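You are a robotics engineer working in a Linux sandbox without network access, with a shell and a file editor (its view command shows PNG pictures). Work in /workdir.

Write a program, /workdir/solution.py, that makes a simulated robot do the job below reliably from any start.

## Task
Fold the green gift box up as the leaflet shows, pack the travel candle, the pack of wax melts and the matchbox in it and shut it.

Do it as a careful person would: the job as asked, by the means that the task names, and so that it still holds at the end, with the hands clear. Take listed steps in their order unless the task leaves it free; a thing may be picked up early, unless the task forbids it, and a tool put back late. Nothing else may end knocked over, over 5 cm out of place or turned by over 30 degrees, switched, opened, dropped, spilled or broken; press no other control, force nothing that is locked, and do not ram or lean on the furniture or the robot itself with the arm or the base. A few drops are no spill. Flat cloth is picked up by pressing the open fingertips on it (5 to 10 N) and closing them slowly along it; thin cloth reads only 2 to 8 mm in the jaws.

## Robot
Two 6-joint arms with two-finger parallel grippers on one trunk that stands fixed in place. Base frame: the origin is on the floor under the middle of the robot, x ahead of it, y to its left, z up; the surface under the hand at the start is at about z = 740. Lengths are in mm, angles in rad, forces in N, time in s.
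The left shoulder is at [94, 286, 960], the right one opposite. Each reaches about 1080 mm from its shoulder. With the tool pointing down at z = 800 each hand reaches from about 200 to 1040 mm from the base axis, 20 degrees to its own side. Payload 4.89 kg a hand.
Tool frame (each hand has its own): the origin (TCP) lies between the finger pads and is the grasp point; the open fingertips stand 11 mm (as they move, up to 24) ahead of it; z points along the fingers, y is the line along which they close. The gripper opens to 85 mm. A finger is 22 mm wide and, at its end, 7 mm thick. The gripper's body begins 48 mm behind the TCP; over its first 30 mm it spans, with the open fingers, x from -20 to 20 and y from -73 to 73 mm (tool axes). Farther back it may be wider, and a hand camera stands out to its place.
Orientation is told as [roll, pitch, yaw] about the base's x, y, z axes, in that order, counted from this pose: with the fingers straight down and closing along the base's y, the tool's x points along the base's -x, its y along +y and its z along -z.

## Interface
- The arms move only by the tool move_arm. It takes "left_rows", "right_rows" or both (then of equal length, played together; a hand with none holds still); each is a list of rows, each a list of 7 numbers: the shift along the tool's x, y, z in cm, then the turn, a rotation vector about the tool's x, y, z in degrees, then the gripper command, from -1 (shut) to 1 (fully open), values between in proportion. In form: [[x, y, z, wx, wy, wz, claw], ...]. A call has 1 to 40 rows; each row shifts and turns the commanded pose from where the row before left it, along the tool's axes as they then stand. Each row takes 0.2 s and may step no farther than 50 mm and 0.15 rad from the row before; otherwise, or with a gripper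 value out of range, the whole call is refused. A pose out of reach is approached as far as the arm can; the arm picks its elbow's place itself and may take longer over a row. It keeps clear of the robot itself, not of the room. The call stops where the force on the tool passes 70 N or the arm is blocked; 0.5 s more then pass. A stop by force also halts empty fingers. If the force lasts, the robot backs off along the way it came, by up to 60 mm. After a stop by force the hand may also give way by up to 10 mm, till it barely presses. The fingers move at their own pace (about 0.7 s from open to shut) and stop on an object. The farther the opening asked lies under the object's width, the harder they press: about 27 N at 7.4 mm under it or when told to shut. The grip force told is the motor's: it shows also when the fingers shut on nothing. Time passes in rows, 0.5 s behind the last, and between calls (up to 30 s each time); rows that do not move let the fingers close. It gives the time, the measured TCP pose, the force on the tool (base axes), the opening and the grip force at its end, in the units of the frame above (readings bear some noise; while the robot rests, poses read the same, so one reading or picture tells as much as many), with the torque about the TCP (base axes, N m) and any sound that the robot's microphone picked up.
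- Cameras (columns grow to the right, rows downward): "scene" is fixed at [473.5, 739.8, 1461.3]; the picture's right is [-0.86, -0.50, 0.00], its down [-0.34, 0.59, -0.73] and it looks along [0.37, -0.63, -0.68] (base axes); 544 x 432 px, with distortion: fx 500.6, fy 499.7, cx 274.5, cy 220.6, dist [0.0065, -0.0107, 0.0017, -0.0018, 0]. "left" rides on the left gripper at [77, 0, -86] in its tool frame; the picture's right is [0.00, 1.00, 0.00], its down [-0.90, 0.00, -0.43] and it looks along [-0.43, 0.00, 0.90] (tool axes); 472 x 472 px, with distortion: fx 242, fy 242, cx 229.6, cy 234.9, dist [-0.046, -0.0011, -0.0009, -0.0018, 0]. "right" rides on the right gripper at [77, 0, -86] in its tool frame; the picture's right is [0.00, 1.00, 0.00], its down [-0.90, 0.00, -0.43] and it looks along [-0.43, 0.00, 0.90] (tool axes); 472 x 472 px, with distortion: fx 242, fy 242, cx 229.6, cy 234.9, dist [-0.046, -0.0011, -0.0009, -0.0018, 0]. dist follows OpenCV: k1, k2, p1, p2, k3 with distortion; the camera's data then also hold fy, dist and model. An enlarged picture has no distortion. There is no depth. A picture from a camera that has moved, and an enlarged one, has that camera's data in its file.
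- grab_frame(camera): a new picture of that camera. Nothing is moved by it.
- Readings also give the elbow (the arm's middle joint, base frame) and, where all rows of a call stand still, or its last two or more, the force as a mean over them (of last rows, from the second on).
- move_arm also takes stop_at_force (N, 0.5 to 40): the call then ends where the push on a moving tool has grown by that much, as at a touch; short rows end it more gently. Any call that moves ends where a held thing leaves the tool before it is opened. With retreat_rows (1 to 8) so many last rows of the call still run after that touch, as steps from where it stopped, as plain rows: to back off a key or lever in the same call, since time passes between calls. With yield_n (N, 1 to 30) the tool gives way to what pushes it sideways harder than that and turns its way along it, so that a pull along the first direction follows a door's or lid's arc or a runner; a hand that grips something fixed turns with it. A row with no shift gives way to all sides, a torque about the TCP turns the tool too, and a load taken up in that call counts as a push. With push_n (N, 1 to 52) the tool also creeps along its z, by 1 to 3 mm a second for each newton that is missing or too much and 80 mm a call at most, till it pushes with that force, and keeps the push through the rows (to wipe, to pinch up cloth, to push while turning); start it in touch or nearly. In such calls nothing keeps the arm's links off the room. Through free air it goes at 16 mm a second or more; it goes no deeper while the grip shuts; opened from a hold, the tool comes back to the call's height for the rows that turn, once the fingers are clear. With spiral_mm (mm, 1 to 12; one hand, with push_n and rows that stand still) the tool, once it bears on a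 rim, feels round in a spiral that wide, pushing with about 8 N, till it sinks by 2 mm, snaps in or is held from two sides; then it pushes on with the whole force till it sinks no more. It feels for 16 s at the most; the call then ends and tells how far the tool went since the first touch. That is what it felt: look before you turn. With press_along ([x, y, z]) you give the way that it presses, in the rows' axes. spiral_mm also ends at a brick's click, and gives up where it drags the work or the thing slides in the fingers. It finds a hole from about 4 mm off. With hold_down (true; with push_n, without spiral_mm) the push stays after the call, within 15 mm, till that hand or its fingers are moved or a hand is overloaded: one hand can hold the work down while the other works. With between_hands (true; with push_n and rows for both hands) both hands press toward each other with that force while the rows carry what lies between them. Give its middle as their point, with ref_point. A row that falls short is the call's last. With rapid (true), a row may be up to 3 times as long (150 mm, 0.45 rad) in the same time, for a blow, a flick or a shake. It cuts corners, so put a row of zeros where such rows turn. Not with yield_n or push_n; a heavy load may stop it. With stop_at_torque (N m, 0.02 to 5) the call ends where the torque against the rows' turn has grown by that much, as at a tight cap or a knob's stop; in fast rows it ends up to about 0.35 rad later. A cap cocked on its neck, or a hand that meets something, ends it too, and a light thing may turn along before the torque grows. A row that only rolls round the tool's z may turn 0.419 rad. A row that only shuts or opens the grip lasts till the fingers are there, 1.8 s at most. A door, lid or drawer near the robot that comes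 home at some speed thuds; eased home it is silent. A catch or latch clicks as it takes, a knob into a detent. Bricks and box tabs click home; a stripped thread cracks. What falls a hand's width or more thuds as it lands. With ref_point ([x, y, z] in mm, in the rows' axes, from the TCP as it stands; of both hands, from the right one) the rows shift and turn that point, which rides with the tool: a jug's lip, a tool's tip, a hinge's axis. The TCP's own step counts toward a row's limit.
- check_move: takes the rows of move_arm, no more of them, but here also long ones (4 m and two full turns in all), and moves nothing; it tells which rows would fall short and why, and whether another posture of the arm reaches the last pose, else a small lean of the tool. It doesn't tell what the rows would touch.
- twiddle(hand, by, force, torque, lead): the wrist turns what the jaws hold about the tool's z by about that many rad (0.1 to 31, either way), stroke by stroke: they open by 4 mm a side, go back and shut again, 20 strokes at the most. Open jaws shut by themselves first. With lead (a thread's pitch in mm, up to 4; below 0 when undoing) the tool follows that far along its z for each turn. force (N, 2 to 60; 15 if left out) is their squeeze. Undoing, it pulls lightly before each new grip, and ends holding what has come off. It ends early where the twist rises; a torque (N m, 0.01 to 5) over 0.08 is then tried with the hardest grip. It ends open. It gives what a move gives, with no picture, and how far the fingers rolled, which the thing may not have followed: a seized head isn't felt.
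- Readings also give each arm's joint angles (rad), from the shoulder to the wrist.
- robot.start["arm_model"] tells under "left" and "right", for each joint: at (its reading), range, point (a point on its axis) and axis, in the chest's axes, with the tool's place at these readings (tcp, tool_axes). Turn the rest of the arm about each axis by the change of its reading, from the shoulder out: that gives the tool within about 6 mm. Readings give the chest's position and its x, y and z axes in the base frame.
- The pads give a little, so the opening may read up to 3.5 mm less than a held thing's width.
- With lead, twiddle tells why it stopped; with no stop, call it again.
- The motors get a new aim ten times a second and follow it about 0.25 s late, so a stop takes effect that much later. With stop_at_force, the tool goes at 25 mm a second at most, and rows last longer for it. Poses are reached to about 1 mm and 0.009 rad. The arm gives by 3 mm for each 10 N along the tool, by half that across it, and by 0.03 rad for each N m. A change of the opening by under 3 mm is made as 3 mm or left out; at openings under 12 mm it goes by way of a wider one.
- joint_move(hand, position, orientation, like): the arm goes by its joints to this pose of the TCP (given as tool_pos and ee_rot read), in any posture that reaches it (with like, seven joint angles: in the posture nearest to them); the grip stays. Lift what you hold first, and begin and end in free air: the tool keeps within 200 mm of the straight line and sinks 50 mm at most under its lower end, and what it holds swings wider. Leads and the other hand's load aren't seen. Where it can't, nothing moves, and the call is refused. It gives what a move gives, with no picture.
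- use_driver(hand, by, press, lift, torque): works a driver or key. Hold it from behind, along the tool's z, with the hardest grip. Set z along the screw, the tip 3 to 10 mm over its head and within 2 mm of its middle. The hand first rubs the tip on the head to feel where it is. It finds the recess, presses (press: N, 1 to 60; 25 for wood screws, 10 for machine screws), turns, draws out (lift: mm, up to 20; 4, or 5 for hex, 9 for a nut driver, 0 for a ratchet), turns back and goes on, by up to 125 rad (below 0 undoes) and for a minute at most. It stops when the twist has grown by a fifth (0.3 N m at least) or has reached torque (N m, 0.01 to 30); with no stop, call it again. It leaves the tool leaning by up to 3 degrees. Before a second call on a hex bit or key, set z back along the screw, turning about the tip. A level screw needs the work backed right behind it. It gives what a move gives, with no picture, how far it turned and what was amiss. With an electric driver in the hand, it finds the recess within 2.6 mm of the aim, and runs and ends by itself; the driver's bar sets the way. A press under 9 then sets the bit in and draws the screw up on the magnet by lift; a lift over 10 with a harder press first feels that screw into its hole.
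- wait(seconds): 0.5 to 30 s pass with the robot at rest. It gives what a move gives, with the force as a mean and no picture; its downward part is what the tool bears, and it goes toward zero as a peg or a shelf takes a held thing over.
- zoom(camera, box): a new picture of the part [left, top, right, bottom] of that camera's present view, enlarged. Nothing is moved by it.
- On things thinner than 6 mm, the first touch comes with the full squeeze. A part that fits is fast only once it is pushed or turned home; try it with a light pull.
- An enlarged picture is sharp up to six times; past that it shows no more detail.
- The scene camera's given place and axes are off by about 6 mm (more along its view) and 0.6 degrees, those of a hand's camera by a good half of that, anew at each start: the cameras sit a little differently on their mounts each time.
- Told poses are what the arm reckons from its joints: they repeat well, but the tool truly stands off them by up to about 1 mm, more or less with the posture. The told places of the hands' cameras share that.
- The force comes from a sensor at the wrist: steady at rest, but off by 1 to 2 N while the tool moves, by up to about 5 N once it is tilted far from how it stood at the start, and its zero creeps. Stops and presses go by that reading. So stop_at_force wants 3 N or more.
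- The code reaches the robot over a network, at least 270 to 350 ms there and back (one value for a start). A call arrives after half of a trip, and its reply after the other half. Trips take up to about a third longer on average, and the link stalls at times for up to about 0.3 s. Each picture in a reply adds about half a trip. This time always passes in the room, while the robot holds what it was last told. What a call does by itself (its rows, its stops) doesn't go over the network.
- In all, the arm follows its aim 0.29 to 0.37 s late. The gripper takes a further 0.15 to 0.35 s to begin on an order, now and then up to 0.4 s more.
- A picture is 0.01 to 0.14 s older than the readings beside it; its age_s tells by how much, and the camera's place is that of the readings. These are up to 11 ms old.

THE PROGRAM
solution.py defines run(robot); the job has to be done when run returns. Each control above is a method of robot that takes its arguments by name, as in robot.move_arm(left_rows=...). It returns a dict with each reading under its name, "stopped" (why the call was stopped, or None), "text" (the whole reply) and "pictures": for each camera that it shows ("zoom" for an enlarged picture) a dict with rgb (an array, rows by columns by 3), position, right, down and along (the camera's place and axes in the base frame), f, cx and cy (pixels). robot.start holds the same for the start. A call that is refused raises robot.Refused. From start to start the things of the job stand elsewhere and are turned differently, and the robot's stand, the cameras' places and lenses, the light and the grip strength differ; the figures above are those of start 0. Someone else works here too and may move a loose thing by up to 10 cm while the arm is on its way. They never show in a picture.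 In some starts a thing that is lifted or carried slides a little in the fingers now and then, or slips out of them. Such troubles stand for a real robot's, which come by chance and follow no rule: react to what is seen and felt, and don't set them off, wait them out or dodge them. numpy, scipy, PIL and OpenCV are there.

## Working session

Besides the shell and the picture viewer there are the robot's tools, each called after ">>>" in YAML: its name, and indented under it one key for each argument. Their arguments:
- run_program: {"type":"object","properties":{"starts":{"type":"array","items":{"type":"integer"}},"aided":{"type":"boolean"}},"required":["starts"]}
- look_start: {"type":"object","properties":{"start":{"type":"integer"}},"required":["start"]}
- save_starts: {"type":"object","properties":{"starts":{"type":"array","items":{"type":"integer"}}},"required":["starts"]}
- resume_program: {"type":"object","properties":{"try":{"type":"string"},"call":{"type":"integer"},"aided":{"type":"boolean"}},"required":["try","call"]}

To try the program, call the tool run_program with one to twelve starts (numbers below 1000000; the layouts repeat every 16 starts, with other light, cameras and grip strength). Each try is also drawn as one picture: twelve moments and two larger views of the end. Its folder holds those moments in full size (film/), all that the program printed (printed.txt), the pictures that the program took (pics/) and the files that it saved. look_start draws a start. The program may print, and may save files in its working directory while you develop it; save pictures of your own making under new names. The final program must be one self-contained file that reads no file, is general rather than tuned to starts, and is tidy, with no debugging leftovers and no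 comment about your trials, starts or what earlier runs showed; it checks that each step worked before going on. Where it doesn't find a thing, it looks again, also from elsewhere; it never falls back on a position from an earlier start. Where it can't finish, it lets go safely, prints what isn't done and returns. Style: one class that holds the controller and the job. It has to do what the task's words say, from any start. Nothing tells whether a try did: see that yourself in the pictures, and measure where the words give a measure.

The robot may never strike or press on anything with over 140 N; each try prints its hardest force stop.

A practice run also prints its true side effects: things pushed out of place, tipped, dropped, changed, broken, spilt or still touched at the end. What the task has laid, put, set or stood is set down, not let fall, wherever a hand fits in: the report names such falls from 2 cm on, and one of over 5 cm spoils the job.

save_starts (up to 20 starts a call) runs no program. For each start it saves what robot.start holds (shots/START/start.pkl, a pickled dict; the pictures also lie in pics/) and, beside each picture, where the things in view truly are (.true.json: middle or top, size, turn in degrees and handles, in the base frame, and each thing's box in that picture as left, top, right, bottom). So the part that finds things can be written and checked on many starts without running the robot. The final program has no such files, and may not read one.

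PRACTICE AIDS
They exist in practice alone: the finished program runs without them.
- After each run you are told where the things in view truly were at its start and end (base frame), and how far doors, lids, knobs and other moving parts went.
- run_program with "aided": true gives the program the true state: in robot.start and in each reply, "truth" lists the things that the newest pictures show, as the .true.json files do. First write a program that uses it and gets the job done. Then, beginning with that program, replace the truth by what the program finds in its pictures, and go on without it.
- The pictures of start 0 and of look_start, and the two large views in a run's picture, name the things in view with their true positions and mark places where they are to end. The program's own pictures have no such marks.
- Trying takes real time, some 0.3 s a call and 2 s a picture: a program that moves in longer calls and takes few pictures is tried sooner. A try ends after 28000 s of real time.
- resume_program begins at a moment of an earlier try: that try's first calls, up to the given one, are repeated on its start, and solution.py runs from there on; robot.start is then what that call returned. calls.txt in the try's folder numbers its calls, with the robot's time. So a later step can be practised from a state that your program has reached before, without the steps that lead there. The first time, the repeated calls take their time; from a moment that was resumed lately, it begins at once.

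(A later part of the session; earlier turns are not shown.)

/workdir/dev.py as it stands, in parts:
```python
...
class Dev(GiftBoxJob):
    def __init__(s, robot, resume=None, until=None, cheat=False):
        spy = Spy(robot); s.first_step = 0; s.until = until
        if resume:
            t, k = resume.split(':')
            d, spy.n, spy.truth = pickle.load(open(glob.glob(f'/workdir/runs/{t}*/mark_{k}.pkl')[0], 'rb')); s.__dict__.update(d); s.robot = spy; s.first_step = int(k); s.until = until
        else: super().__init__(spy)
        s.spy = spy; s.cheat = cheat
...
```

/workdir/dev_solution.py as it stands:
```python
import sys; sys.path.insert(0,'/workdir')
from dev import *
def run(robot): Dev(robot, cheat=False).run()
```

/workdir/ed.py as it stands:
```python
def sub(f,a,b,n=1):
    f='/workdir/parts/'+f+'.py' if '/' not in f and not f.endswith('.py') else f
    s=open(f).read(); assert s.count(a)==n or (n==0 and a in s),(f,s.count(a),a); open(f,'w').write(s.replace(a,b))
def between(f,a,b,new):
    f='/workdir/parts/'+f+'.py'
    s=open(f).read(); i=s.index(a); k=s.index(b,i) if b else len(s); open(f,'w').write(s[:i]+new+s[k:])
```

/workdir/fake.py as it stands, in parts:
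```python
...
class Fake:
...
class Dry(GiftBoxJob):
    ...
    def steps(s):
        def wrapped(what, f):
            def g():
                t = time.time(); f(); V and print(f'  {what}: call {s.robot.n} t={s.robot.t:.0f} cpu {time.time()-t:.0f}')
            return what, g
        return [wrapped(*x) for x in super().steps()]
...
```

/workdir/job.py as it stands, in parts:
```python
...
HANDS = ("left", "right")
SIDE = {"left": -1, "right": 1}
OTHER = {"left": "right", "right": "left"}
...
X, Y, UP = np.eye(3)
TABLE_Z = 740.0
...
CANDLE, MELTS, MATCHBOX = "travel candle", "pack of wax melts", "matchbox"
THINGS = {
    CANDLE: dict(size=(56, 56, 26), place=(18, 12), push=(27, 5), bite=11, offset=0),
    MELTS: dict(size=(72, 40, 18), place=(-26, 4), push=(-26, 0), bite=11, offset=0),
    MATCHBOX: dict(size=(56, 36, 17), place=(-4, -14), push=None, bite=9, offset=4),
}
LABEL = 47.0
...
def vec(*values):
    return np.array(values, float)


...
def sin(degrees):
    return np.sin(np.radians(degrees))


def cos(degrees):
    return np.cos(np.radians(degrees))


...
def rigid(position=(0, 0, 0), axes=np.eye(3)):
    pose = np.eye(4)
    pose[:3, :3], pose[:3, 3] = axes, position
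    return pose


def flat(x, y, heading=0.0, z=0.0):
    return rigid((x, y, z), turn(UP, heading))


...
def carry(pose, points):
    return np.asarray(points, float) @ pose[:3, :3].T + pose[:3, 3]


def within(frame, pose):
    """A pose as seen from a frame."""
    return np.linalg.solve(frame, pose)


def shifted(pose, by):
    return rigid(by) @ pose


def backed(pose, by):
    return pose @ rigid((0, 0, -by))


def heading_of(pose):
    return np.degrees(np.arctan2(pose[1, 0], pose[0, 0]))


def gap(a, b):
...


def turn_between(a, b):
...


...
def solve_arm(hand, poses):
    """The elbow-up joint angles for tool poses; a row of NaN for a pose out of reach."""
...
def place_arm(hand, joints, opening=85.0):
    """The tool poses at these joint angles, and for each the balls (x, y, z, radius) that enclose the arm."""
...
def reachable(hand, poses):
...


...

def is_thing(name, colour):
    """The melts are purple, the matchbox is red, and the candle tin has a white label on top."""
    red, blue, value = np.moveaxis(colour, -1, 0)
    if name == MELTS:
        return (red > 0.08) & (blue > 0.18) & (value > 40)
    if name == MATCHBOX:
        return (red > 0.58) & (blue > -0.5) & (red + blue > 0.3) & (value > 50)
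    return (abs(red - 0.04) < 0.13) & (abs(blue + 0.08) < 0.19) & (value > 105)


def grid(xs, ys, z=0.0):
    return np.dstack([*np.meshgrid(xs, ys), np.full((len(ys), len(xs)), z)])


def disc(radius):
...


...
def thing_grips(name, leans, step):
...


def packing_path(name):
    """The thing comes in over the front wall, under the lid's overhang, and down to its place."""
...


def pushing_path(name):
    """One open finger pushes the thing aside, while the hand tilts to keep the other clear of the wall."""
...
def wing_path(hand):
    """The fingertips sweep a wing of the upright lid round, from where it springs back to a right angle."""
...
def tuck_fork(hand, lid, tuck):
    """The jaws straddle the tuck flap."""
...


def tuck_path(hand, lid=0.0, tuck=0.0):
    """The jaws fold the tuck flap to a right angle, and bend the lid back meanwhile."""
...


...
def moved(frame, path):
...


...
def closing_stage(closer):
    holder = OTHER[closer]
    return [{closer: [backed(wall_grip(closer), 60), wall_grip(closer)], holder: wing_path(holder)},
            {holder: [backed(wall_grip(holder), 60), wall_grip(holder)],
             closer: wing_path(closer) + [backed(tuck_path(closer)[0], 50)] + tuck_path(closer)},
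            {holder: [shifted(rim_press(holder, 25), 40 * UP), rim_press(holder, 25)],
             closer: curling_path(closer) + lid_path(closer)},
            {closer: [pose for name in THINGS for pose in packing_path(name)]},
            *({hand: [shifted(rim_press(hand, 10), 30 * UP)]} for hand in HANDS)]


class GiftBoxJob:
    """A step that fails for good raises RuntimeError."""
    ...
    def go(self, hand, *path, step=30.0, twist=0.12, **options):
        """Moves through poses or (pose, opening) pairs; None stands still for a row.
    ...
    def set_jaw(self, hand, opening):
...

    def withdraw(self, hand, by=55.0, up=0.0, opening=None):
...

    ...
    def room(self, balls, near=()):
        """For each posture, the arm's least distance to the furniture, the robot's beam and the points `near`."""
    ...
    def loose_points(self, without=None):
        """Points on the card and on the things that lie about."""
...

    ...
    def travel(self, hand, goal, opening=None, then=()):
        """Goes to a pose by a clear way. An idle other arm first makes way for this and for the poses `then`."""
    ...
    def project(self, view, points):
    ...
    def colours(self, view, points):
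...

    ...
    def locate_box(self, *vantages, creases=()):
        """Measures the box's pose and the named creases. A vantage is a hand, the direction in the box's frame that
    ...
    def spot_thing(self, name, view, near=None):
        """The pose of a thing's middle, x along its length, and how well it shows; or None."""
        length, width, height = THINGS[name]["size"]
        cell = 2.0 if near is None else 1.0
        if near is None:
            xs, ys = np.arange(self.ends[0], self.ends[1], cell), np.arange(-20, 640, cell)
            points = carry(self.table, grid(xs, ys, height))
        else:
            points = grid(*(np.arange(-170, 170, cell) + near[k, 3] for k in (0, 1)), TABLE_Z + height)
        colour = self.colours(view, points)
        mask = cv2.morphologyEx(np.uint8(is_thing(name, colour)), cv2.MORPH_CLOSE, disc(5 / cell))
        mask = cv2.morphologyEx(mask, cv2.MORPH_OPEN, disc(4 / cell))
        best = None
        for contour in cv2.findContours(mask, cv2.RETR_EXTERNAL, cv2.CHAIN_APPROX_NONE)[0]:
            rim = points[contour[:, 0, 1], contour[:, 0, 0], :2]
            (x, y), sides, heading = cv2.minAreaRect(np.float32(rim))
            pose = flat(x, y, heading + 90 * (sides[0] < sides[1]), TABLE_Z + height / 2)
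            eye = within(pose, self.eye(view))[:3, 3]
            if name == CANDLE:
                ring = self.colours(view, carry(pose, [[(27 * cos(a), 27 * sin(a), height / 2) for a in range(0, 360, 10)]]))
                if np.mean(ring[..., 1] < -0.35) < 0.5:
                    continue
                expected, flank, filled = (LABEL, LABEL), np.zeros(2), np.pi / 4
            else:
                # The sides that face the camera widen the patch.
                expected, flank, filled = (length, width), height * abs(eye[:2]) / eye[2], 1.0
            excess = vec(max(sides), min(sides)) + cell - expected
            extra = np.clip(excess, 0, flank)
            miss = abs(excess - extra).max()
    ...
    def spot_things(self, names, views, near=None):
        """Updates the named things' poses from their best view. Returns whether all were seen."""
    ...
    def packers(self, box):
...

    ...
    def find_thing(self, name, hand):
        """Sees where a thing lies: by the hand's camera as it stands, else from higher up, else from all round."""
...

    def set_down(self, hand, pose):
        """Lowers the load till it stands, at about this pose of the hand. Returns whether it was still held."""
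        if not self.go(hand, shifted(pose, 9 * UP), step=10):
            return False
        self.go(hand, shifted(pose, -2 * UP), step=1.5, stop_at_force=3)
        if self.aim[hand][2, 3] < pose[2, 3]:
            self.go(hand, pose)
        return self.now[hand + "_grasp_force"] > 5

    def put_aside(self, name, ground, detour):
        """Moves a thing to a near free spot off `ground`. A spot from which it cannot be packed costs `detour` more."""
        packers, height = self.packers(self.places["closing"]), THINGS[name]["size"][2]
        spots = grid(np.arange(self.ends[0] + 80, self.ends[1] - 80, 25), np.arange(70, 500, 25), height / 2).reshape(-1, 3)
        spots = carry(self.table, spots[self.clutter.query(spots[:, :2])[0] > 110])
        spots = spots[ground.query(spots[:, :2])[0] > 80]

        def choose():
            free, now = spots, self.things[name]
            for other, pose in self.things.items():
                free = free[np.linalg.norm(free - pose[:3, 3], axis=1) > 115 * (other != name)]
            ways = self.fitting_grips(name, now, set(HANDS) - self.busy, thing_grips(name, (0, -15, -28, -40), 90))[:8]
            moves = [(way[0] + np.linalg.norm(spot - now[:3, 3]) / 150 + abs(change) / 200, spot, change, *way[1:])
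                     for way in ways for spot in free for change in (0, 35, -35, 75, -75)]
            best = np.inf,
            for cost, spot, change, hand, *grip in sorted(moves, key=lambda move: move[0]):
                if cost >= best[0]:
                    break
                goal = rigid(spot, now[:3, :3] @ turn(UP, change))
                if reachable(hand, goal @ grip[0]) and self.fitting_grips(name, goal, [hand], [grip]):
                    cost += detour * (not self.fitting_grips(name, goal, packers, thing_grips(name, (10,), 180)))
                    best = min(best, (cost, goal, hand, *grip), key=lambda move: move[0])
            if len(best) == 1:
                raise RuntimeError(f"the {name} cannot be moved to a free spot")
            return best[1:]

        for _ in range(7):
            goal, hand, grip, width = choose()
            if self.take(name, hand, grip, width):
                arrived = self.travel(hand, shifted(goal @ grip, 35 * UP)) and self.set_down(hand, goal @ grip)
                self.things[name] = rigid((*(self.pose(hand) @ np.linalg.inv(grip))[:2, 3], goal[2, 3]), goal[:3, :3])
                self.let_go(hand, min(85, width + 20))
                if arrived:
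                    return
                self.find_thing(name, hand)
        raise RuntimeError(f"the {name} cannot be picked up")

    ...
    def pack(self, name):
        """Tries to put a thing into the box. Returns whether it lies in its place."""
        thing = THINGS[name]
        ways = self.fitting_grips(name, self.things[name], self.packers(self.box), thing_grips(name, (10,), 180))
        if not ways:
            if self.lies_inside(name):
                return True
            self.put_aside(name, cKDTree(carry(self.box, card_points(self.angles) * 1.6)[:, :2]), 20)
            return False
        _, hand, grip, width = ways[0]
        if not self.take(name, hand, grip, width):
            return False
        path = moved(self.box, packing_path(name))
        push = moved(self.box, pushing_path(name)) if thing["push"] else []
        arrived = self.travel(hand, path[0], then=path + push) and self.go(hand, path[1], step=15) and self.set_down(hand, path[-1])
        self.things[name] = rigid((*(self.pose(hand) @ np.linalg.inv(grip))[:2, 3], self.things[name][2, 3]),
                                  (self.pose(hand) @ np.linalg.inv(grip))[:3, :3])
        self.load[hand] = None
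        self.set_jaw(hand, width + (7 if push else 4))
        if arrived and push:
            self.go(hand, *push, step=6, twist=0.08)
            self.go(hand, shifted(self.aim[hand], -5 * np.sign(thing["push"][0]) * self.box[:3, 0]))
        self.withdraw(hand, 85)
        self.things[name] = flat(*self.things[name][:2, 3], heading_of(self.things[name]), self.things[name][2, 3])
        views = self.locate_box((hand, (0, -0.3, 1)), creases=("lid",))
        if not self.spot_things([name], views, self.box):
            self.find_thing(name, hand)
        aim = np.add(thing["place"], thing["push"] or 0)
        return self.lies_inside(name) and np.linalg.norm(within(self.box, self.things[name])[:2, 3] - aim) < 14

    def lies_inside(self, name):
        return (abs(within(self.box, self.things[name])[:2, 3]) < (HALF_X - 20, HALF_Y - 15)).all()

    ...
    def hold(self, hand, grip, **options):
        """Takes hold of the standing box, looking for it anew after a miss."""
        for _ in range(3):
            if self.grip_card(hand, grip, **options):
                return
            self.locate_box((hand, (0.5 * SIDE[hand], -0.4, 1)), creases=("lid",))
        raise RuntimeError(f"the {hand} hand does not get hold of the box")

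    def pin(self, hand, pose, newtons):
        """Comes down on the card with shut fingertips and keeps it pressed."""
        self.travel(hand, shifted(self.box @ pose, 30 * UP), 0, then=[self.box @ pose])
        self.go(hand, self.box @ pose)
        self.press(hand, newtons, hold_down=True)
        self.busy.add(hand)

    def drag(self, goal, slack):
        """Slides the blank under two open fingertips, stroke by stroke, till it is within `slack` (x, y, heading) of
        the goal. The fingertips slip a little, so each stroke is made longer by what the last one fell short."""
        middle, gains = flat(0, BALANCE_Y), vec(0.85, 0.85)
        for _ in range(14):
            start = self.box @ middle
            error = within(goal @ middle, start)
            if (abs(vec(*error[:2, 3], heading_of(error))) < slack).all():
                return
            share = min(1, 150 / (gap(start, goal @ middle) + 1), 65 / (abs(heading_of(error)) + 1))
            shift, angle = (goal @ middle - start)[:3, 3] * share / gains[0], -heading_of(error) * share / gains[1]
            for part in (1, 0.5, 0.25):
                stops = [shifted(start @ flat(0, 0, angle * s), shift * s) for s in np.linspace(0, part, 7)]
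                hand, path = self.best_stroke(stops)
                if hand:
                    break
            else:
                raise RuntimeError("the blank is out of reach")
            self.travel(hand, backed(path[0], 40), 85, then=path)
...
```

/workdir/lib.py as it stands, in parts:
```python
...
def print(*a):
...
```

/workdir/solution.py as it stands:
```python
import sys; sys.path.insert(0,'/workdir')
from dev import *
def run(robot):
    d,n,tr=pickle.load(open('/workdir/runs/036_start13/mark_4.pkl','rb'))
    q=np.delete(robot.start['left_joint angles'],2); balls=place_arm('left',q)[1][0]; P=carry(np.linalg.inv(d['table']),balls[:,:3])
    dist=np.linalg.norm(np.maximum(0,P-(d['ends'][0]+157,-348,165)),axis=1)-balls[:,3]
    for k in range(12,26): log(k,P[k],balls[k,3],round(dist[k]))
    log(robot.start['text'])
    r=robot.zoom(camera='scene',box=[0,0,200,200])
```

```bash
cd /workdir; cat > /tmp/k1.py <<'E'
import sys,pickle,glob; sys.path.insert(0,'/workdir')
from job import *
class R: pass
r=R(); r.start=pickle.load(open('/workdir/shots/0/start.pkl','rb')); j=GiftBoxJob(r)
ims=[]
for f in sorted(glob.glob('/workdir/runs/03[2-6]*/v_*_thing.pkl')):
    views,j.mount,T,names,near,j.table,j.ends=pickle.load(open(f,'rb'))
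    if CANDLE not in names or CANDLE not in T: continue
    if 'start8' in f and f.split('_')[-2] in ('207','209','211','213','215','217','219','221','223','225'): continue
    c=vec(*T[CANDLE]['centre'])+13*UP
    for v in views:
        v['colour']=np.float32(v['colour']); P=grid(np.arange(-45,45.)+c[0],np.arange(-45,45.)+c[1],c[2]); px=j.project(v,P)
        if (px<0).any() or (px>v['rgb'].shape[1::-1]).any(): continue
        im=cv2.remap(v['rgb'][...,::-1].copy(),np.float32(px),None,cv2.INTER_LINEAR); col=j.colours(v,P); rr=np.hypot(*np.mgrid[-45:45,-45:45])
        m=lambda k:np.median(col[k],0).round(2)
        ok=j.spot_thing(CANDLE,v,near) is not None
        print(len(ims),f.split('runs/')[1][:22],v['camera'],ok,'label',m(rr<18),'ring',m((rr>25)&(rr<27.5)),'out',m((rr>36)&(rr<44)))
        ims.append(cv2.putText(cv2.resize(im,(120,120)),str(len(ims)),(2,12),0,.45,(0,255,0) if ok else (0,0,255),1))
while len(ims)%12: ims.append(ims[0]*0)
cv2.imwrite('/tmp/a.png',np.vstack([np.hstack(ims[i:i+12]) for i in range(0,len(ims),12)]))
E
python3 /tmp/k1.py | cut -c1-170 | awk 'NR%2==1 || /False/' | head -70
```

```text
0 032_start0/v_5_thing.p scene True label [-1.0000e-02 -6.0000e-02  2.2528e+02] ring [  0.22  -0.51 150.56] out [  0.27  -0.48 153.75]
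2 032_start0/v_5_thing.p left True label [ 5.0000e-02 -1.0000e-01  2.1405e+02] ring [  0.23  -0.43 146.38] out [  0.33  -0.54 146.91]
4 032_start0/v_8_thing.p scene True label [-1.0000e-02 -7.0000e-02  2.2038e+02] ring [  0.23  -0.52 144.26] out [  0.28  -0.49 147.26]
6 032_start2/v_5_thing.p left True label [ 2.0000e-02 -8.0000e-02  1.9485e+02] ring [  0.17  -0.37 139.82] out [  0.26  -0.51 149.05]
8 032_start2/v_5_thing.p scene True label [ 1.2000e-01 -2.4000e-01  1.8414e+02] ring [  0.23  -0.48 181.36] out [  0.29  -0.52 167.55]
10 033_start1/v_5_thing.p scene True label [ 2.0000e-02 -1.0000e-01  1.9361e+02] ring [  0.27  -0.78 120.95] out [  0.26  -0.47 126.97]
12 033_start1/v_5_thing.p left True label [ 4.000e-02 -1.200e-01  2.528e+02] ring [  0.23  -0.41 172.65] out [  0.35  -0.56 171.65]
14 033_start1/v_8_thing.p scene True label [ 2.0000e-02 -1.0000e-01  1.9332e+02] ring [  0.27  -0.76 117.37] out [  0.26  -0.47 122.92]
16 033_start13/v_5_thing. scene True label [ 2.000e-02 -1.000e-01  2.301e+02] ring [  0.18  -0.39 170.92] out [  0.28  -0.54 168.37]
18 033_start13/v_5_thing. left False label [-0.04 -0.06 13.95] ring [-0.05 -0.07 14.53] out [-0.03 -0.08 15.41]
20 033_start13/v_5_thing. scene False label [0. 0. 0.] ring [0. 0. 0.] out [0. 0. 0.]
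22 033_start3/v_5_thing.p scene True label [-0.0000e+00 -9.0000e-02  2.0312e+02] ring [  0.27  -0.55 137.01] out [  0.23  -0.45 151.09]
24 033_start3/v_5_thing.p left True label [ 2.0000e-02 -9.0000e-02  2.1515e+02] ring [  0.23  -0.53 136.77] out [  0.3   -0.52 146.64]
26 033_start8/v_5_thing.p scene True label [ 2.0000e-02 -1.0000e-01  2.2083e+02] ring [  0.29  -0.55 146.61] out [  0.29  -0.53 159.31]
27 033_start8/v_5_thing.p right False label [ 6.000e-02 -1.000e-02  1.128e+01] ring [ 0.05 -0.05 11.37] out [ 0.06 -0.09 11.68]
28 033_start8/v_5_thing.p left False label [ 0.34 -0.21 19.83] ring [ 0.33 -0.24 20.44] out [ 0.3  -0.24 20.03]
30 033_start8/v_5_thing.p right True label [ 3.0000e-02 -1.0000e-01  2.4179e+02] ring [  0.19  -0.37 170.42] out [  0.29  -0.56 184.4 ]
31 033_start8/v_5_thing.p scene False label [0. 0. 0.] ring [0. 0. 0.] out [0. 0. 0.]
32 033_start8/v_8_thing.p scene False label [0. 0. 0.] ring [0. 0. 0.] out [0. 0. 0.]
34 036_start1/v_223_thing left True label [ 3.0000e-02 -1.1000e-01  2.6206e+02] ring [  0.27  -0.92 210.14] out [  0.29  -0.46 195.16]
36 036_start1/v_242_thing left True label [ 6.0000e-02 -1.1000e-01  2.2691e+02] ring [ 1.0000e-01 -6.6000e-01  2.2162e+02] out [-0.48 -0.45 65.22]
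38 036_start1/v_5_thing.p scene True label [ 2.0000e-02 -1.0000e-01  1.9361e+02] ring [  0.27  -0.78 120.95] out [  0.26  -0.47 126.97]
40 036_start1/v_5_thing.p left True label [ 4.0000e-02 -1.2000e-01  2.5274e+02] ring [  0.23  -0.42 169.99] out [  0.35  -0.56 171.89]
42 036_start1/v_8_thing.p scene True label [ 2.0000e-02 -1.0000e-01  1.9331e+02] ring [  0.27  -0.76 117.4 ] out [  0.26  -0.47 122.92]
44 036_start13/v_19_thing right True label [ 1.0000e-01 -2.0000e-01  1.2833e+02] ring [ 0.4  -1.07 70.84] out [ 0.37 -0.64 83.01]
46 036_start13/v_5_thing. right True label [ 7.0000e-02 -1.0000e-01  2.1773e+02] ring [  0.18  -0.23 162.51] out [  0.3   -0.51 137.82]
47 036_start13/v_5_thing. left False label [-0.04 -0.06 13.95] ring [-0.05 -0.07 14.53] out [-0.03 -0.08 15.41]
48 036_start13/v_5_thing. left True label [-5.000e-02 -5.000e-02  2.273e+02] ring [ 1.6000e-01 -4.1000e-01  1.6898e+02] out [  0.2   -0.46 157.59]
49 036_start13/v_5_thing. scene False label [0. 0. 0.] ring [0. 0. 0.] out [0. 0. 0.]
50 036_start13/v_8_thing. scene True label [ 2.0000e-02 -1.0000e-01  2.2885e+02] ring [  0.17  -0.39 162.65] out [  0.28  -0.52 132.33]
52 036_start3/v_220_thing left True label [ 1.0000e-02 -7.0000e-02  2.5405e+02] ring [  0.    -0.53 241.31] out [-0.46 -0.38 90.51]
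54 036_start3/v_5_thing.p scene True label [-0.0000e+00 -9.0000e-02  2.0312e+02] ring [  0.27  -0.55 137.01] out [  0.23  -0.45 151.09]
56 036_start3/v_5_thing.p left True label [ 2.0000e-02 -9.0000e-02  2.1483e+02] ring [  0.23  -0.45 132.72] out [  0.3   -0.52 146.01]
58 036_start3/v_8_thing.p scene True label [ 0.0000e+00 -9.0000e-02  1.9926e+02] ring [  0.27  -0.57 133.01] out [  0.23  -0.45 147.23]
60 036_start8/v_203_thing left False label [  0.18  -0.26 139.65] ring [ 0.46 -1.27 97.66] out [  0.38  -0.55 169.71]
62 036_start8/v_227_thing left False label [  0.18  -0.26 132.49] ring [ 0.46 -1.29 95.94] out [  0.38  -0.55 169.56]
64 036_start8/v_5_thing.p scene True label [ 2.0000e-02 -1.0000e-01  2.2083e+02] ring [  0.29  -0.55 146.61] out [  0.29  -0.53 159.31]
65 036_start8/v_5_thing.p right False label [ 6.000e-02 -1.000e-02  1.128e+01] ring [ 0.05 -0.05 11.37] out [ 0.06 -0.09 11.68]
66 036_start8/v_5_thing.p left False label [ 0.34 -0.21 19.83] ring [ 0.33 -0.24 20.44] out [ 0.3  -0.24 20.03]
68 036_start8/v_5_thing.p right True label [ 3.0000e-02 -1.0000e-01  2.4225e+02] ring [  0.19  -0.37 171.81] out [  0.29  -0.56 184.6 ]
69 036_start8/v_5_thing.p scene False label [0. 0. 0.] ring [0. 0. 0.] out [0. 0. 0.]
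70 036_start8/v_8_thing.p scene False label [0. 0. 0.] ring [0. 0. 0.] out [0. 0. 0.]
```

View /tmp/a.png

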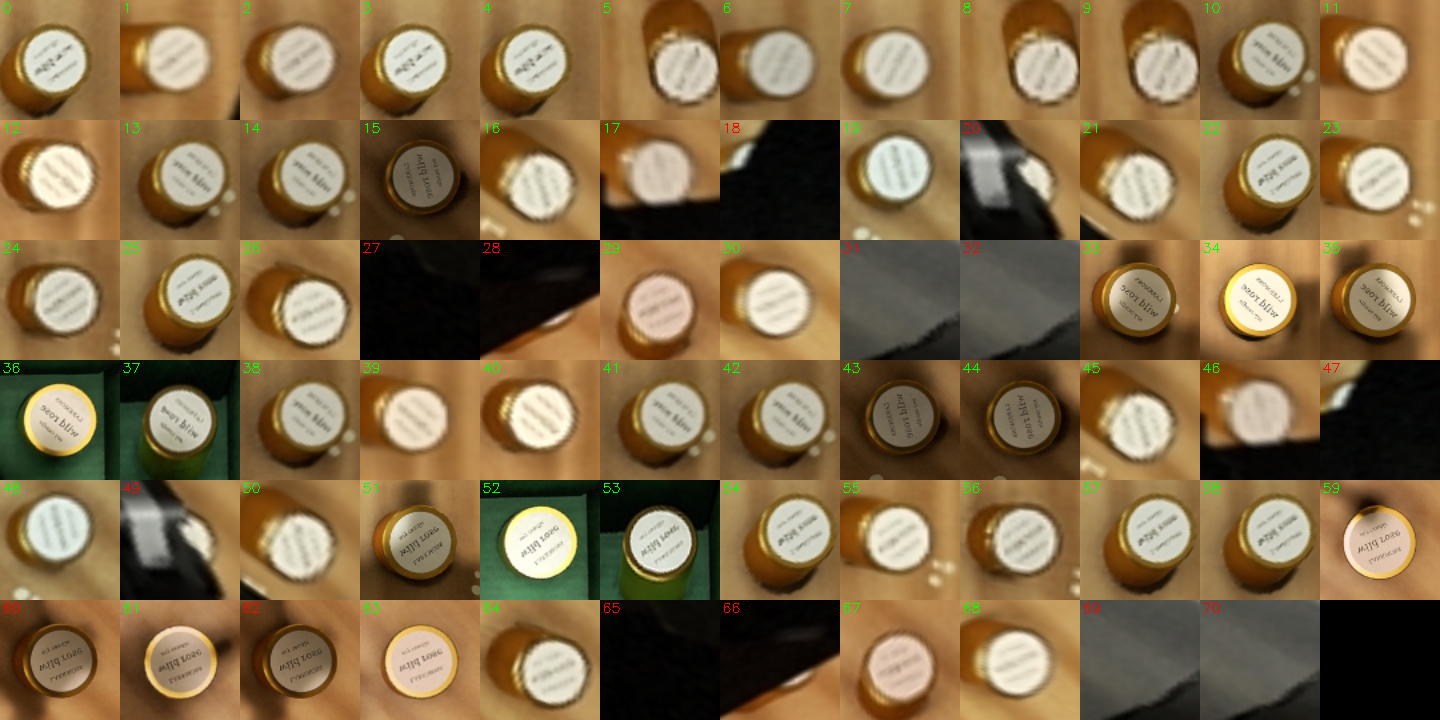

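```bash
cd /workdir; python3 - <<'E'
from ed import *
between('a_head','def is_thing(name, colour):','def grid(','''def is_thing(name, colour, shade):
    """The melts are purple, the matchbox is red, and the candle tin has a white label on top. In the shade all is
    darker and warmer."""
    red, blue, value = np.moveaxis(colour, -1, 0)
    if name == MELTS:
        return (red > 0.08) & (blue > 0.18 - shade) & (value > 40 - 50 * shade)
    if name == MATCHBOX:
        return (red > 0.58 + shade / 2) & (blue > -0.5 - shade) & (red + blue > 0.3) & (value > 50 - 80 * shade)
    return (red > -0.09) & (red < 0.17 + shade) & (blue > -0.27 - shade) & (blue < 0.11) & (value > 105 - 250 * shade)


''')
sub('d_see','''        mask = cv2.morphologyEx(np.uint8(is_thing(name, colour)), cv2.MORPH_CLOSE, disc(5 / cell))
        mask = cv2.morphologyEx(mask, cv2.MORPH_OPEN, disc(4 / cell))
        best = None
        for contour in cv2.findContours(mask, cv2.RETR_EXTERNAL, cv2.CHAIN_APPROX_NONE)[0]:
''','''        best, contours = None, []
        for shade in (0, 0.1, 0.2):
            mask = cv2.morphologyEx(np.uint8(is_thing(name, colour, shade)), cv2.MORPH_CLOSE, disc(5 / cell))
            mask = cv2.morphologyEx(mask, cv2.MORPH_OPEN, disc(4 / cell))
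            contours += cv2.findContours(mask, cv2.RETR_LIST, cv2.CHAIN_APPROX_NONE)[0]
        for contour in contours:
''')
sub('d_see','''                if np.mean(ring[..., 1] < -0.35) < 0.5:''','''                if np.mean(ring[..., 1] < -0.35) < 0.5 or not is_thing(name, self.colours(
                        view, carry(pose, grid(range(-12, 13, 6), range(-12, 13, 6), height / 2))), 0.2).mean() > 0.6:''')
sub('f_things','''        if gap(at, before @ grip) > 25 or gap(above, self.aim[hand]) > 1 or not reachable(hand, [at, backed(at, 45)]) \\
                or np.linalg.norm(turn_between(at, above)) > 0.3:
            return False
''','''        if gap(at, before @ grip) > 25 or np.linalg.norm(turn_between(at, above)) > 0.3 or not reachable(hand, [at, backed(at, 45)]):
            return False
        if gap(above, self.aim[hand]) > 1:
            self.travel(hand, above)
''')
between('f_things','    def set_down(self, hand, pose):','    def put_aside','''    def set_down(self, hand, pose):
        """Lowers the load till it stands, at this pose of the hand or above it. Returns whether it was still held."""
        if self.go(hand, shifted(pose, 9 * UP), step=3.5, stop_at_force=5):
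            self.go(hand, shifted(pose, -2 * UP), step=1.5, stop_at_force=3)
            if self.aim[hand][2, 3] < pose[2, 3]:
                self.go(hand, pose)
        return self.now[hand + "_grasp_force"] > 5

''')
between('f_things','        path = moved(self.box, packing_path(name))','    def lies_inside','''        for _ in range(3):
            path = moved(self.box, packing_path(name))
            push = moved(self.box, pushing_path(name)) if thing["push"] else []
            held = self.travel(hand, path[0], then=path + push) and self.go(hand, path[1], step=15) and self.set_down(hand, path[-1])
            short = (self.aim[hand] - path[-1])[2, 3]
            if not held or short < 30:
                break
            # It has met a wall, so the box does not stand where it did.
            self.go(hand, path[1])
            self.locate_box((OTHER[hand], (-0.7 * SIDE[hand], -0.3, 1)), creases=("lid",))
        else:
            raise RuntimeError(f"the {name} does not pass the box's walls")
        self.note_place(name, hand, grip)
        self.load[hand] = None
        self.set_jaw(hand, width + (7 if push else 4))
        if held and push and short < 7:
            self.go(hand, *push, step=6, twist=0.08)
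            self.go(hand, shifted(self.aim[hand], -5 * np.sign(thing["push"][0]) * self.box[:3, 0]))
        self.withdraw(hand, 85)
        views = self.locate_box((hand, (0, -0.3, 1)), creases=("lid",))
        if not self.spot_things([name], views, self.box):
            self.find_thing(name, hand)
        aim = np.add(thing["place"], thing["push"] or 0)
        return self.lies_inside(name) and (held and short >= 7 or gap(self.things[name], self.box @ flat(*aim)) < 20)

    def note_place(self, name, hand, grip):
        """A thing that is let go or lost lies about under the hand."""
        pose = self.pose(hand) @ np.linalg.inv(grip)
        self.things[name] = flat(*pose[:2, 3], heading_of(pose), self.things[name][2, 3])

''')
sub('f_things','''                self.things[name] = rigid((*(self.pose(hand) @ np.linalg.inv(grip))[:2, 3], goal[2, 3]), goal[:3, :3])
''','''                self.note_place(name, hand, grip)
''')
E
./build; cat > /tmp/k2.py <<'E'
import sys,pickle,glob,json; sys.path.insert(0,'/workdir')
from job import *
class R: pass
r=R(); r.start=pickle.load(open('/workdir/shots/0/start.pkl','rb')); j=GiftBoxJob(r)
stat={}
for f in sorted(glob.glob('/workdir/runs/'+(sys.argv[1] if len(sys.argv)>1 else '03[2-6]*')+'/v_*_thing.pkl')):
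    views,j.mount,T,names,near,j.table,j.ends=pickle.load(open(f,'rb'))
    for v in views:
        v['colour']=np.float32(v['colour'])
        for n in names:
            if n not in T: continue
            g=j.spot_thing(n,v,near); key=n,'near' if near is not None else 'far',v['camera']=='scene'
            e=np.nan if g is None else np.linalg.norm(g[0][:2,3]-T[n]['centre'][:2]); stat.setdefault(key,[]).append(e)
            if e>15 or (near is not None and v['camera']!='scene' and not e<4): print(f.split('runs/')[1],n,v['camera'],round(e,1))
for k,e in sorted(stat.items()): e=np.array(e); print(k,len(e),'miss',np.isnan(e).sum(),'median %.1f max %.1f'%(np.nanmedian(e),np.nanmax(e)))
E
python3 /tmp/k2.py
```

```text
032_start0/v_5_thing.pkl travel candle right 558.6
032_start2/v_5_thing.pkl travel candle scene 20.9
032_start2/v_5_thing.pkl pack of wax melts scene 17.7
032_start2/v_5_thing.pkl matchbox scene 20.0
032_start2/v_5_thing.pkl travel candle scene 20.9
032_start2/v_5_thing.pkl pack of wax melts scene 17.7
032_start2/v_5_thing.pkl matchbox scene 19.9
032_start2/v_8_thing.pkl travel candle scene 20.4
032_start2/v_8_thing.pkl pack of wax melts scene 17.7
032_start2/v_8_thing.pkl matchbox scene 20.0
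033_start3/v_5_thing.pkl travel candle scene 15.2
033_start3/v_5_thing.pkl pack of wax melts scene 29.7
033_start3/v_5_thing.pkl matchbox scene 25.6
033_start3/v_5_thing.pkl travel candle scene 15.2
033_start8/v_30_thing.pkl matchbox right 4.1
033_start8/v_5_thing.pkl travel candle scene 509.9
033_start8/v_5_thing.pkl travel candle scene 509.5
036_start3/v_5_thing.pkl travel candle scene 15.3
036_start3/v_5_thing.pkl pack of wax melts scene 29.7
036_start3/v_5_thing.pkl matchbox scene 25.6
036_start3/v_5_thing.pkl travel candle scene 15.3
036_start3/v_8_thing.pkl travel candle scene 15.2
036_start3/v_8_thing.pkl pack of wax melts scene 29.7
036_start3/v_8_thing.pkl matchbox scene 25.0
036_start8/v_192_thing.pkl travel candle left 4.1
036_start8/v_5_thing.pkl travel candle scene 509.7
036_start8/v_8_thing.pkl travel candle scene 510.1
('matchbox', 'far', False) 40 miss 15 median 3.2 max 7.3
('matchbox', 'far', True) 29 miss 9 median 7.5 max 25.6
('matchbox', 'near', False) 11 miss 0 median 1.7 max 4.1
('matchbox', 'near', True) 2 miss 1 median 2.8 max 2.8
('pack of wax melts', 'far', False) 40 miss 13 median 3.5 max 7.3
('pack of wax melts', 'far', True) 29 miss 10 median 9.8 max 29.7
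('pack of wax melts', 'near', False) 13 miss 0 median 1.9 max 3.9
('pack of wax melts', 'near', True) 2 miss 2 median nan max nan
('travel candle', 'far', False) 40 miss 16 median 4.2 max 558.6
('travel candle', 'far', True) 29 miss 3 median 12.5 max 510.1
('travel candle', 'near', False) 24 miss 0 median 1.1 max 4.1
('travel candle', 'near', True) 2 miss 0 median 1.9 max 2.0/tmp/k2.py:15: RuntimeWarning: All-NaN slice encountered
  for k,e in sorted(stat.items()): e=np.array(e); print(k,len(e),'miss',np.isnan(e).sum(),'median %.1f max %.1f'%(np.nanmedian(e),np.nanmax(e)))
```

```bash
cd /workdir; python3 - <<'E'
from ed import *
between('d_see','    def spot_thing(self, name, view, near=None):','    def spot_things','''    def spot_thing(self, name, view, near=None):
        """The pose of a thing's middle, x along its length, and how well it shows; or None."""
        height = THINGS[name]["size"][2]
        cell = 2.0 if near is None else 1.0
        if near is None:
            points = carry(self.table, grid(np.arange(*self.ends, cell), np.arange(-20, 640, cell), height))
        else:
            points = grid(*(np.arange(-170, 170, cell) + near[k, 3] for k in (0, 1)), TABLE_Z + height)
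        colour = self.colours(view, points)
        for shade in (0,) if near is None else (0, 0.1, 0.2):
            mask = cv2.morphologyEx(np.uint8(is_thing(name, colour, shade)), cv2.MORPH_CLOSE, disc(5 / cell))
            mask = cv2.morphologyEx(mask, cv2.MORPH_OPEN, disc(4 / cell))
            finds = [self.match_patch(name, view, np.float32(points[rim[:, 0, 1], rim[:, 0, 0], :2]), cell)
                     for rim in cv2.findContours(mask, cv2.RETR_EXTERNAL, cv2.CHAIN_APPROX_NONE)[0]]
            if any(finds):
                return max(filter(None, finds), key=lambda find: find[1])
        return None

    def match_patch(self, name, view, rim, cell):
        """Takes a patch of the right colour for the thing's top. Gives the pose and how well it fits, or None."""
        length, width, height = THINGS[name]["size"]
        (x, y), sides, heading = cv2.minAreaRect(rim)
        pose = flat(x, y, heading + 90 * (sides[0] < sides[1]), TABLE_Z + height / 2)
        eye = within(pose, self.eye(view))[:3, 3]
        if name == CANDLE:
            ring = self.colours(view, carry(pose, [[(27 * cos(a), 27 * sin(a), height / 2) for a in range(0, 360, 10)]]))
            if np.mean(ring[..., 1] < -0.35) < 0.5:
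                return None
            expected, flank, filled = (LABEL, LABEL), np.zeros(2), np.pi / 4
        else:
            # The sides that face the camera widen the patch.
            expected, flank, filled = (length, width), height * abs(eye[:2]) / eye[2], 1.0
        excess = vec(max(sides), min(sides)) + cell - expected
        extra = np.clip(excess, 0, flank)
        miss = abs(excess - extra).max()
        if miss > 8 or cv2.contourArea(rim) < 0.75 * filled * sides[0] * sides[1]:
            return None
        return pose @ flat(*(-np.sign(eye[:2]) * extra / 2)), 1 / np.linalg.norm(eye) / (4 + miss)

''')
E
./build; python3 /tmp/k2.py 2>&1 | grep -v "scene [12][0-9]\.[0-9]"; (timeout 500 python3 fake.py 0 1 2 3 4 5 6 7 > /tmp/o1 2>&1 & timeout 500 python3 fake.py 8 9 10 11 12 13 14 15 > /tmp/o2 2>&1; wait); cat /tmp/o1 /tmp/o2 | cut -c1-260
```

```text
/tmp/k2.py:15: RuntimeWarning: All-NaN slice encountered
  for k,e in sorted(stat.items()): e=np.array(e); print(k,len(e),'miss',np.isnan(e).sum(),'median %.1f max %.1f'%(np.nanmedian(e),np.nanmax(e)))
033_start8/v_30_thing.pkl matchbox right 4.1
036_start8/v_192_thing.pkl travel candle left 4.1
('matchbox', 'far', False) 40 miss 17 median 3.3 max 6.8
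('matchbox', 'far', True) 29 miss 9 median 7.8 max 25.8
('matchbox', 'near', False) 11 miss 0 median 1.7 max 4.1
('matchbox', 'near', True) 2 miss 1 median 2.8 max 2.8
('pack of wax melts', 'far', False) 40 miss 13 median 3.5 max 7.3
('pack of wax melts', 'far', True) 29 miss 10 median 9.8 max 29.7
('pack of wax melts', 'near', False) 13 miss 0 median 1.9 max 3.9
('pack of wax melts', 'near', True) 2 miss 2 median nan max nan
('travel candle', 'far', False) 40 miss 17 median 4.1 max 9.9
('travel candle', 'far', True) 29 miss 6 median 11.2 max 20.9
('travel candle', 'near', False) 24 miss 0 median 1.2 max 4.1
('travel candle', 'near', True) 2 miss 0 median 1.9 max 2.0
== 0
   take candle left lean 10 w56 True   take melts left lean 10 w40 True   FAIL RuntimeError('the matchbox cannot be moved to a free spot') ['g:77', 'pack_things:1307', 'pack:1320', 'put_aside:1294', 'choose:1290']
   end right left 208 calls 37 pics 590 s; cpu 6
== 1
   take melts left lean 15 w40 True   take candle left lean 10 w56 True   take melts left lean 10 w40 True   take matchbox right lean 15 w56 True   take matchbox left lean 10 w36 True   end right left 318 calls 54 pics 890 s; cpu 8
== 2
   take candle left lean 10 w56 True   take melts right lean 0 w40 True   take melts left lean 10 w40 True   take matchbox right lean 0 w36 True   take matchbox left lean 10 w36 True   end left left 299 calls 50 pics 840 s; cpu 8
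== 3
   take candle left lean 10 w56 True   take melts right lean 28 w72 True   take melts left lean 10 w40 True   take matchbox right lean 0 w56 True   take matchbox left lean 10 w36 True   end left left 324 calls 56 pics 898 s; cpu 9
== 4
   take matchbox right lean 0 w56 True   take candle left lean 10 w56 True   take melts right lean 15 w40 True   take melts left lean 10 w40 True   take matchbox left lean 10 w36 True   end right left 301 calls 50 pics 850 s; cpu 8
== 5
   take candle left lean 0 w56 True   take candle left lean 10 w56 True   take melts left lean 10 w40 True   take matchbox left lean 10 w36 True   end right left 288 calls 49 pics 812 s; cpu 7
== 6
   3 ['travel:717', 'look:807', 'roam:1075', 'survey:1145'] {'right room': (-124, 0)}
   take candle left lean 10 w56 True   take melts right lean 40 w40 True   take melts left lean 10 w40 True   take matchbox right lean 15 w36 True   take matchbox left lean 10 w36 True   end right left 300 calls 50 pics 852 s; cpu 9
== 7
   take candle left lean 0 w56 True   take matchbox right lean 0 w36 True   take candle left lean 10 w56 True   take melts right lean 15 w40 True   take melts right lean 10 w40 True   take matchbox right lean 10 w36 True   end right left 321 calls 53 pics 878 
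== 8
   take candle left lean 28 w56 True   take matchbox right lean 0 w56 True   take candle left lean 10 w56 True   take melts left lean 10 w40 True   take matchbox left lean 10 w36 True   end right left 301 calls 50 pics 854 s; cpu 10
== 9
   take melts right lean 0 w40 True   take candle left lean 10 w56 True   take melts right lean 10 w40 True   take matchbox right lean 10 w36 True   end left left 313 calls 55 pics 878 s; cpu 8
== 10
   take melts right lean 0 w40 True   take candle left lean 10 w56 True   take melts right lean 10 w40 True   take matchbox right lean 10 w36 True   end right left 289 calls 49 pics 818 s; cpu 7
== 11
   take candle left lean 0 w56 True   take candle left lean 10 w56 True   take melts left lean 10 w40 True   take matchbox right lean 15 w56 True   take matchbox left lean 10 w36 True   end right left 300 calls 50 pics 846 s; cpu 7
== 12
   take matchbox right lean 0 w36 True   take candle left lean 10 w56 True   take melts right lean 10 w40 True   take matchbox right lean 10 w36 True   end right left 288 calls 49 pics 817 s; cpu 8
== 13
   take candle right lean 0 w56 True   take matchbox right lean 0 w56 True   take candle right lean 10 w56 True   take melts right lean 10 w40 True   take matchbox right lean 10 w36 True   305 ['withdraw:636', 'fold_tuck:1643', 'g:77'] {'right unreachable': (0
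   306 ['travel:717', 'look:807', 'locate_box:1004', 'fold_tuck:1645'] {'right unreachable': (0, array([ 506., -484.,  942.]), array([-0.5,  0.3,  2.7,  4. ,  1.3, -1.7]))}
   end right right 324 calls 56 pics 895 s; cpu 16
== 14
   take matchbox right lean 0 w36 True   take candle right lean 28 w56 True   take candle right lean 10 w56 True   take melts right lean 10 w40 True   take matchbox right lean 10 w36 True   end right right 315 calls 54 pics 870 s; cpu 11
== 15
   take candle left lean 10 w56 True   take melts right lean 10 w40 True   take matchbox right lean 10 w36 True   end right left 285 calls 50 pics 818 s; cpu 7
```

```bash
cd /workdir; cat > /tmp/d2.py <<'E'
import sys; sys.path.insert(0,'/workdir')
from fake import *
f=Fake(int(sys.argv[1])); j=Dry(f)
try:
    for w,s in j.steps(): s()
except RuntimeError as e:
    print(e); n=MATCHBOX; print(within(j.table,j.things[n])[:2,3],j.busy,j.packers(j.box),j.ends, within(j.table,j.box)[:2,3])
    for h in HANDS:
        for g,w in thing_grips(n,(10,0,-15,-28),90):
            at=j.things[n]@g; q=solve_arm(h,[at, shifted(at, 35 * UP), backed(at, 115)])
            print(h,w,round(np.degrees(np.arccos(-at[2,2]))),q[:,2],q[:,5],'' if np.isnan(q).any() else j.room(place_arm(h,q,w+20)[1],j.loose_points(n)))
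E
python3 /tmp/d2.py 0 | grep -v nan
```

```text
   take candle left lean 10 w56 True   take melts left lean 10 w40 Truethe matchbox cannot be moved to a free spot
[179.1 315.5] set() ['left'] [-652.3  534.4] [-52.3 105. ]
left 56 15 [0.4 0.4 0.5] [2.2 2.2 2.2] [-3.8 23.7 78.7]
left 36 15 [0.3 0.3 0.4] [-2.4 -2.4 -2.4] [-13.1  17.3  93.5]
left 56 28 [0.7 0.7 0.9] [2.2 2.2 2.2] [-34.3 -14.2  44.7]
left 36 28 [0.6 0.6 0.8] [-2.4 -2.4 -2.4] [-12.7   0.9  63. ]
right 36 10 [0.7 0.7 0.8] [-0.1 -0.1 -0.1] [ 33.   68.  113.9]
```

```bash
cd /workdir; python3 - <<'E'
from ed import *
sub('f_things','thing_grips(name, (0, -15, -28, -40), 90))[:8]','thing_grips(name, (0, 12, -15, 25, -28, -40), 90))[:10]')
sub('b_paths','''closer: wing_path(closer) + [backed(tuck_path(closer)[0], 50)] + tuck_path(closer)},''','''closer: wing_path(closer) + tuck_path(closer) + [backed(tuck_fork(closer, *angles), 50) for angles in ((0, 0), (8, 52))]},''')
E
./build; (timeout 500 python3 fake.py 0 13 > /tmp/o1 2>&1 & timeout 500 python3 fake.py 14 8 > /tmp/o2 2>&1; wait); cat /tmp/o1 /tmp/o2 | cut -c1-360; cp dev_solution.py solution.py
```

```text
== 0
   take candle left lean 10 w56 True   take melts left lean 10 w40 True   take matchbox right lean 12 w36 True   take matchbox left lean 10 w36 True   end right left 288 calls 49 pics 815 s; cpu 7
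== 13
   take candle right lean 0 w56 True   take matchbox right lean 0 w56 True   take candle right lean 10 w56 True   take melts right lean 10 w40 True   take matchbox right lean 10 w36 True   end right right 324 calls 56 pics 894 s; cpu 15
== 14
   take matchbox right lean 0 w36 True   take candle right lean 25 w56 True   take candle right lean 10 w56 True   take melts right lean 10 w40 True   take matchbox right lean 10 w36 True   end right right 315 calls 54 pics 866 s; cpu 11
== 8
   take candle left lean 25 w56 True   take matchbox right lean 0 w56 True   take candle left lean 10 w56 True   take melts left lean 10 w40 True   take matchbox left lean 10 w36 True   end right left 301 calls 50 pics 847 s; cpu 10
```

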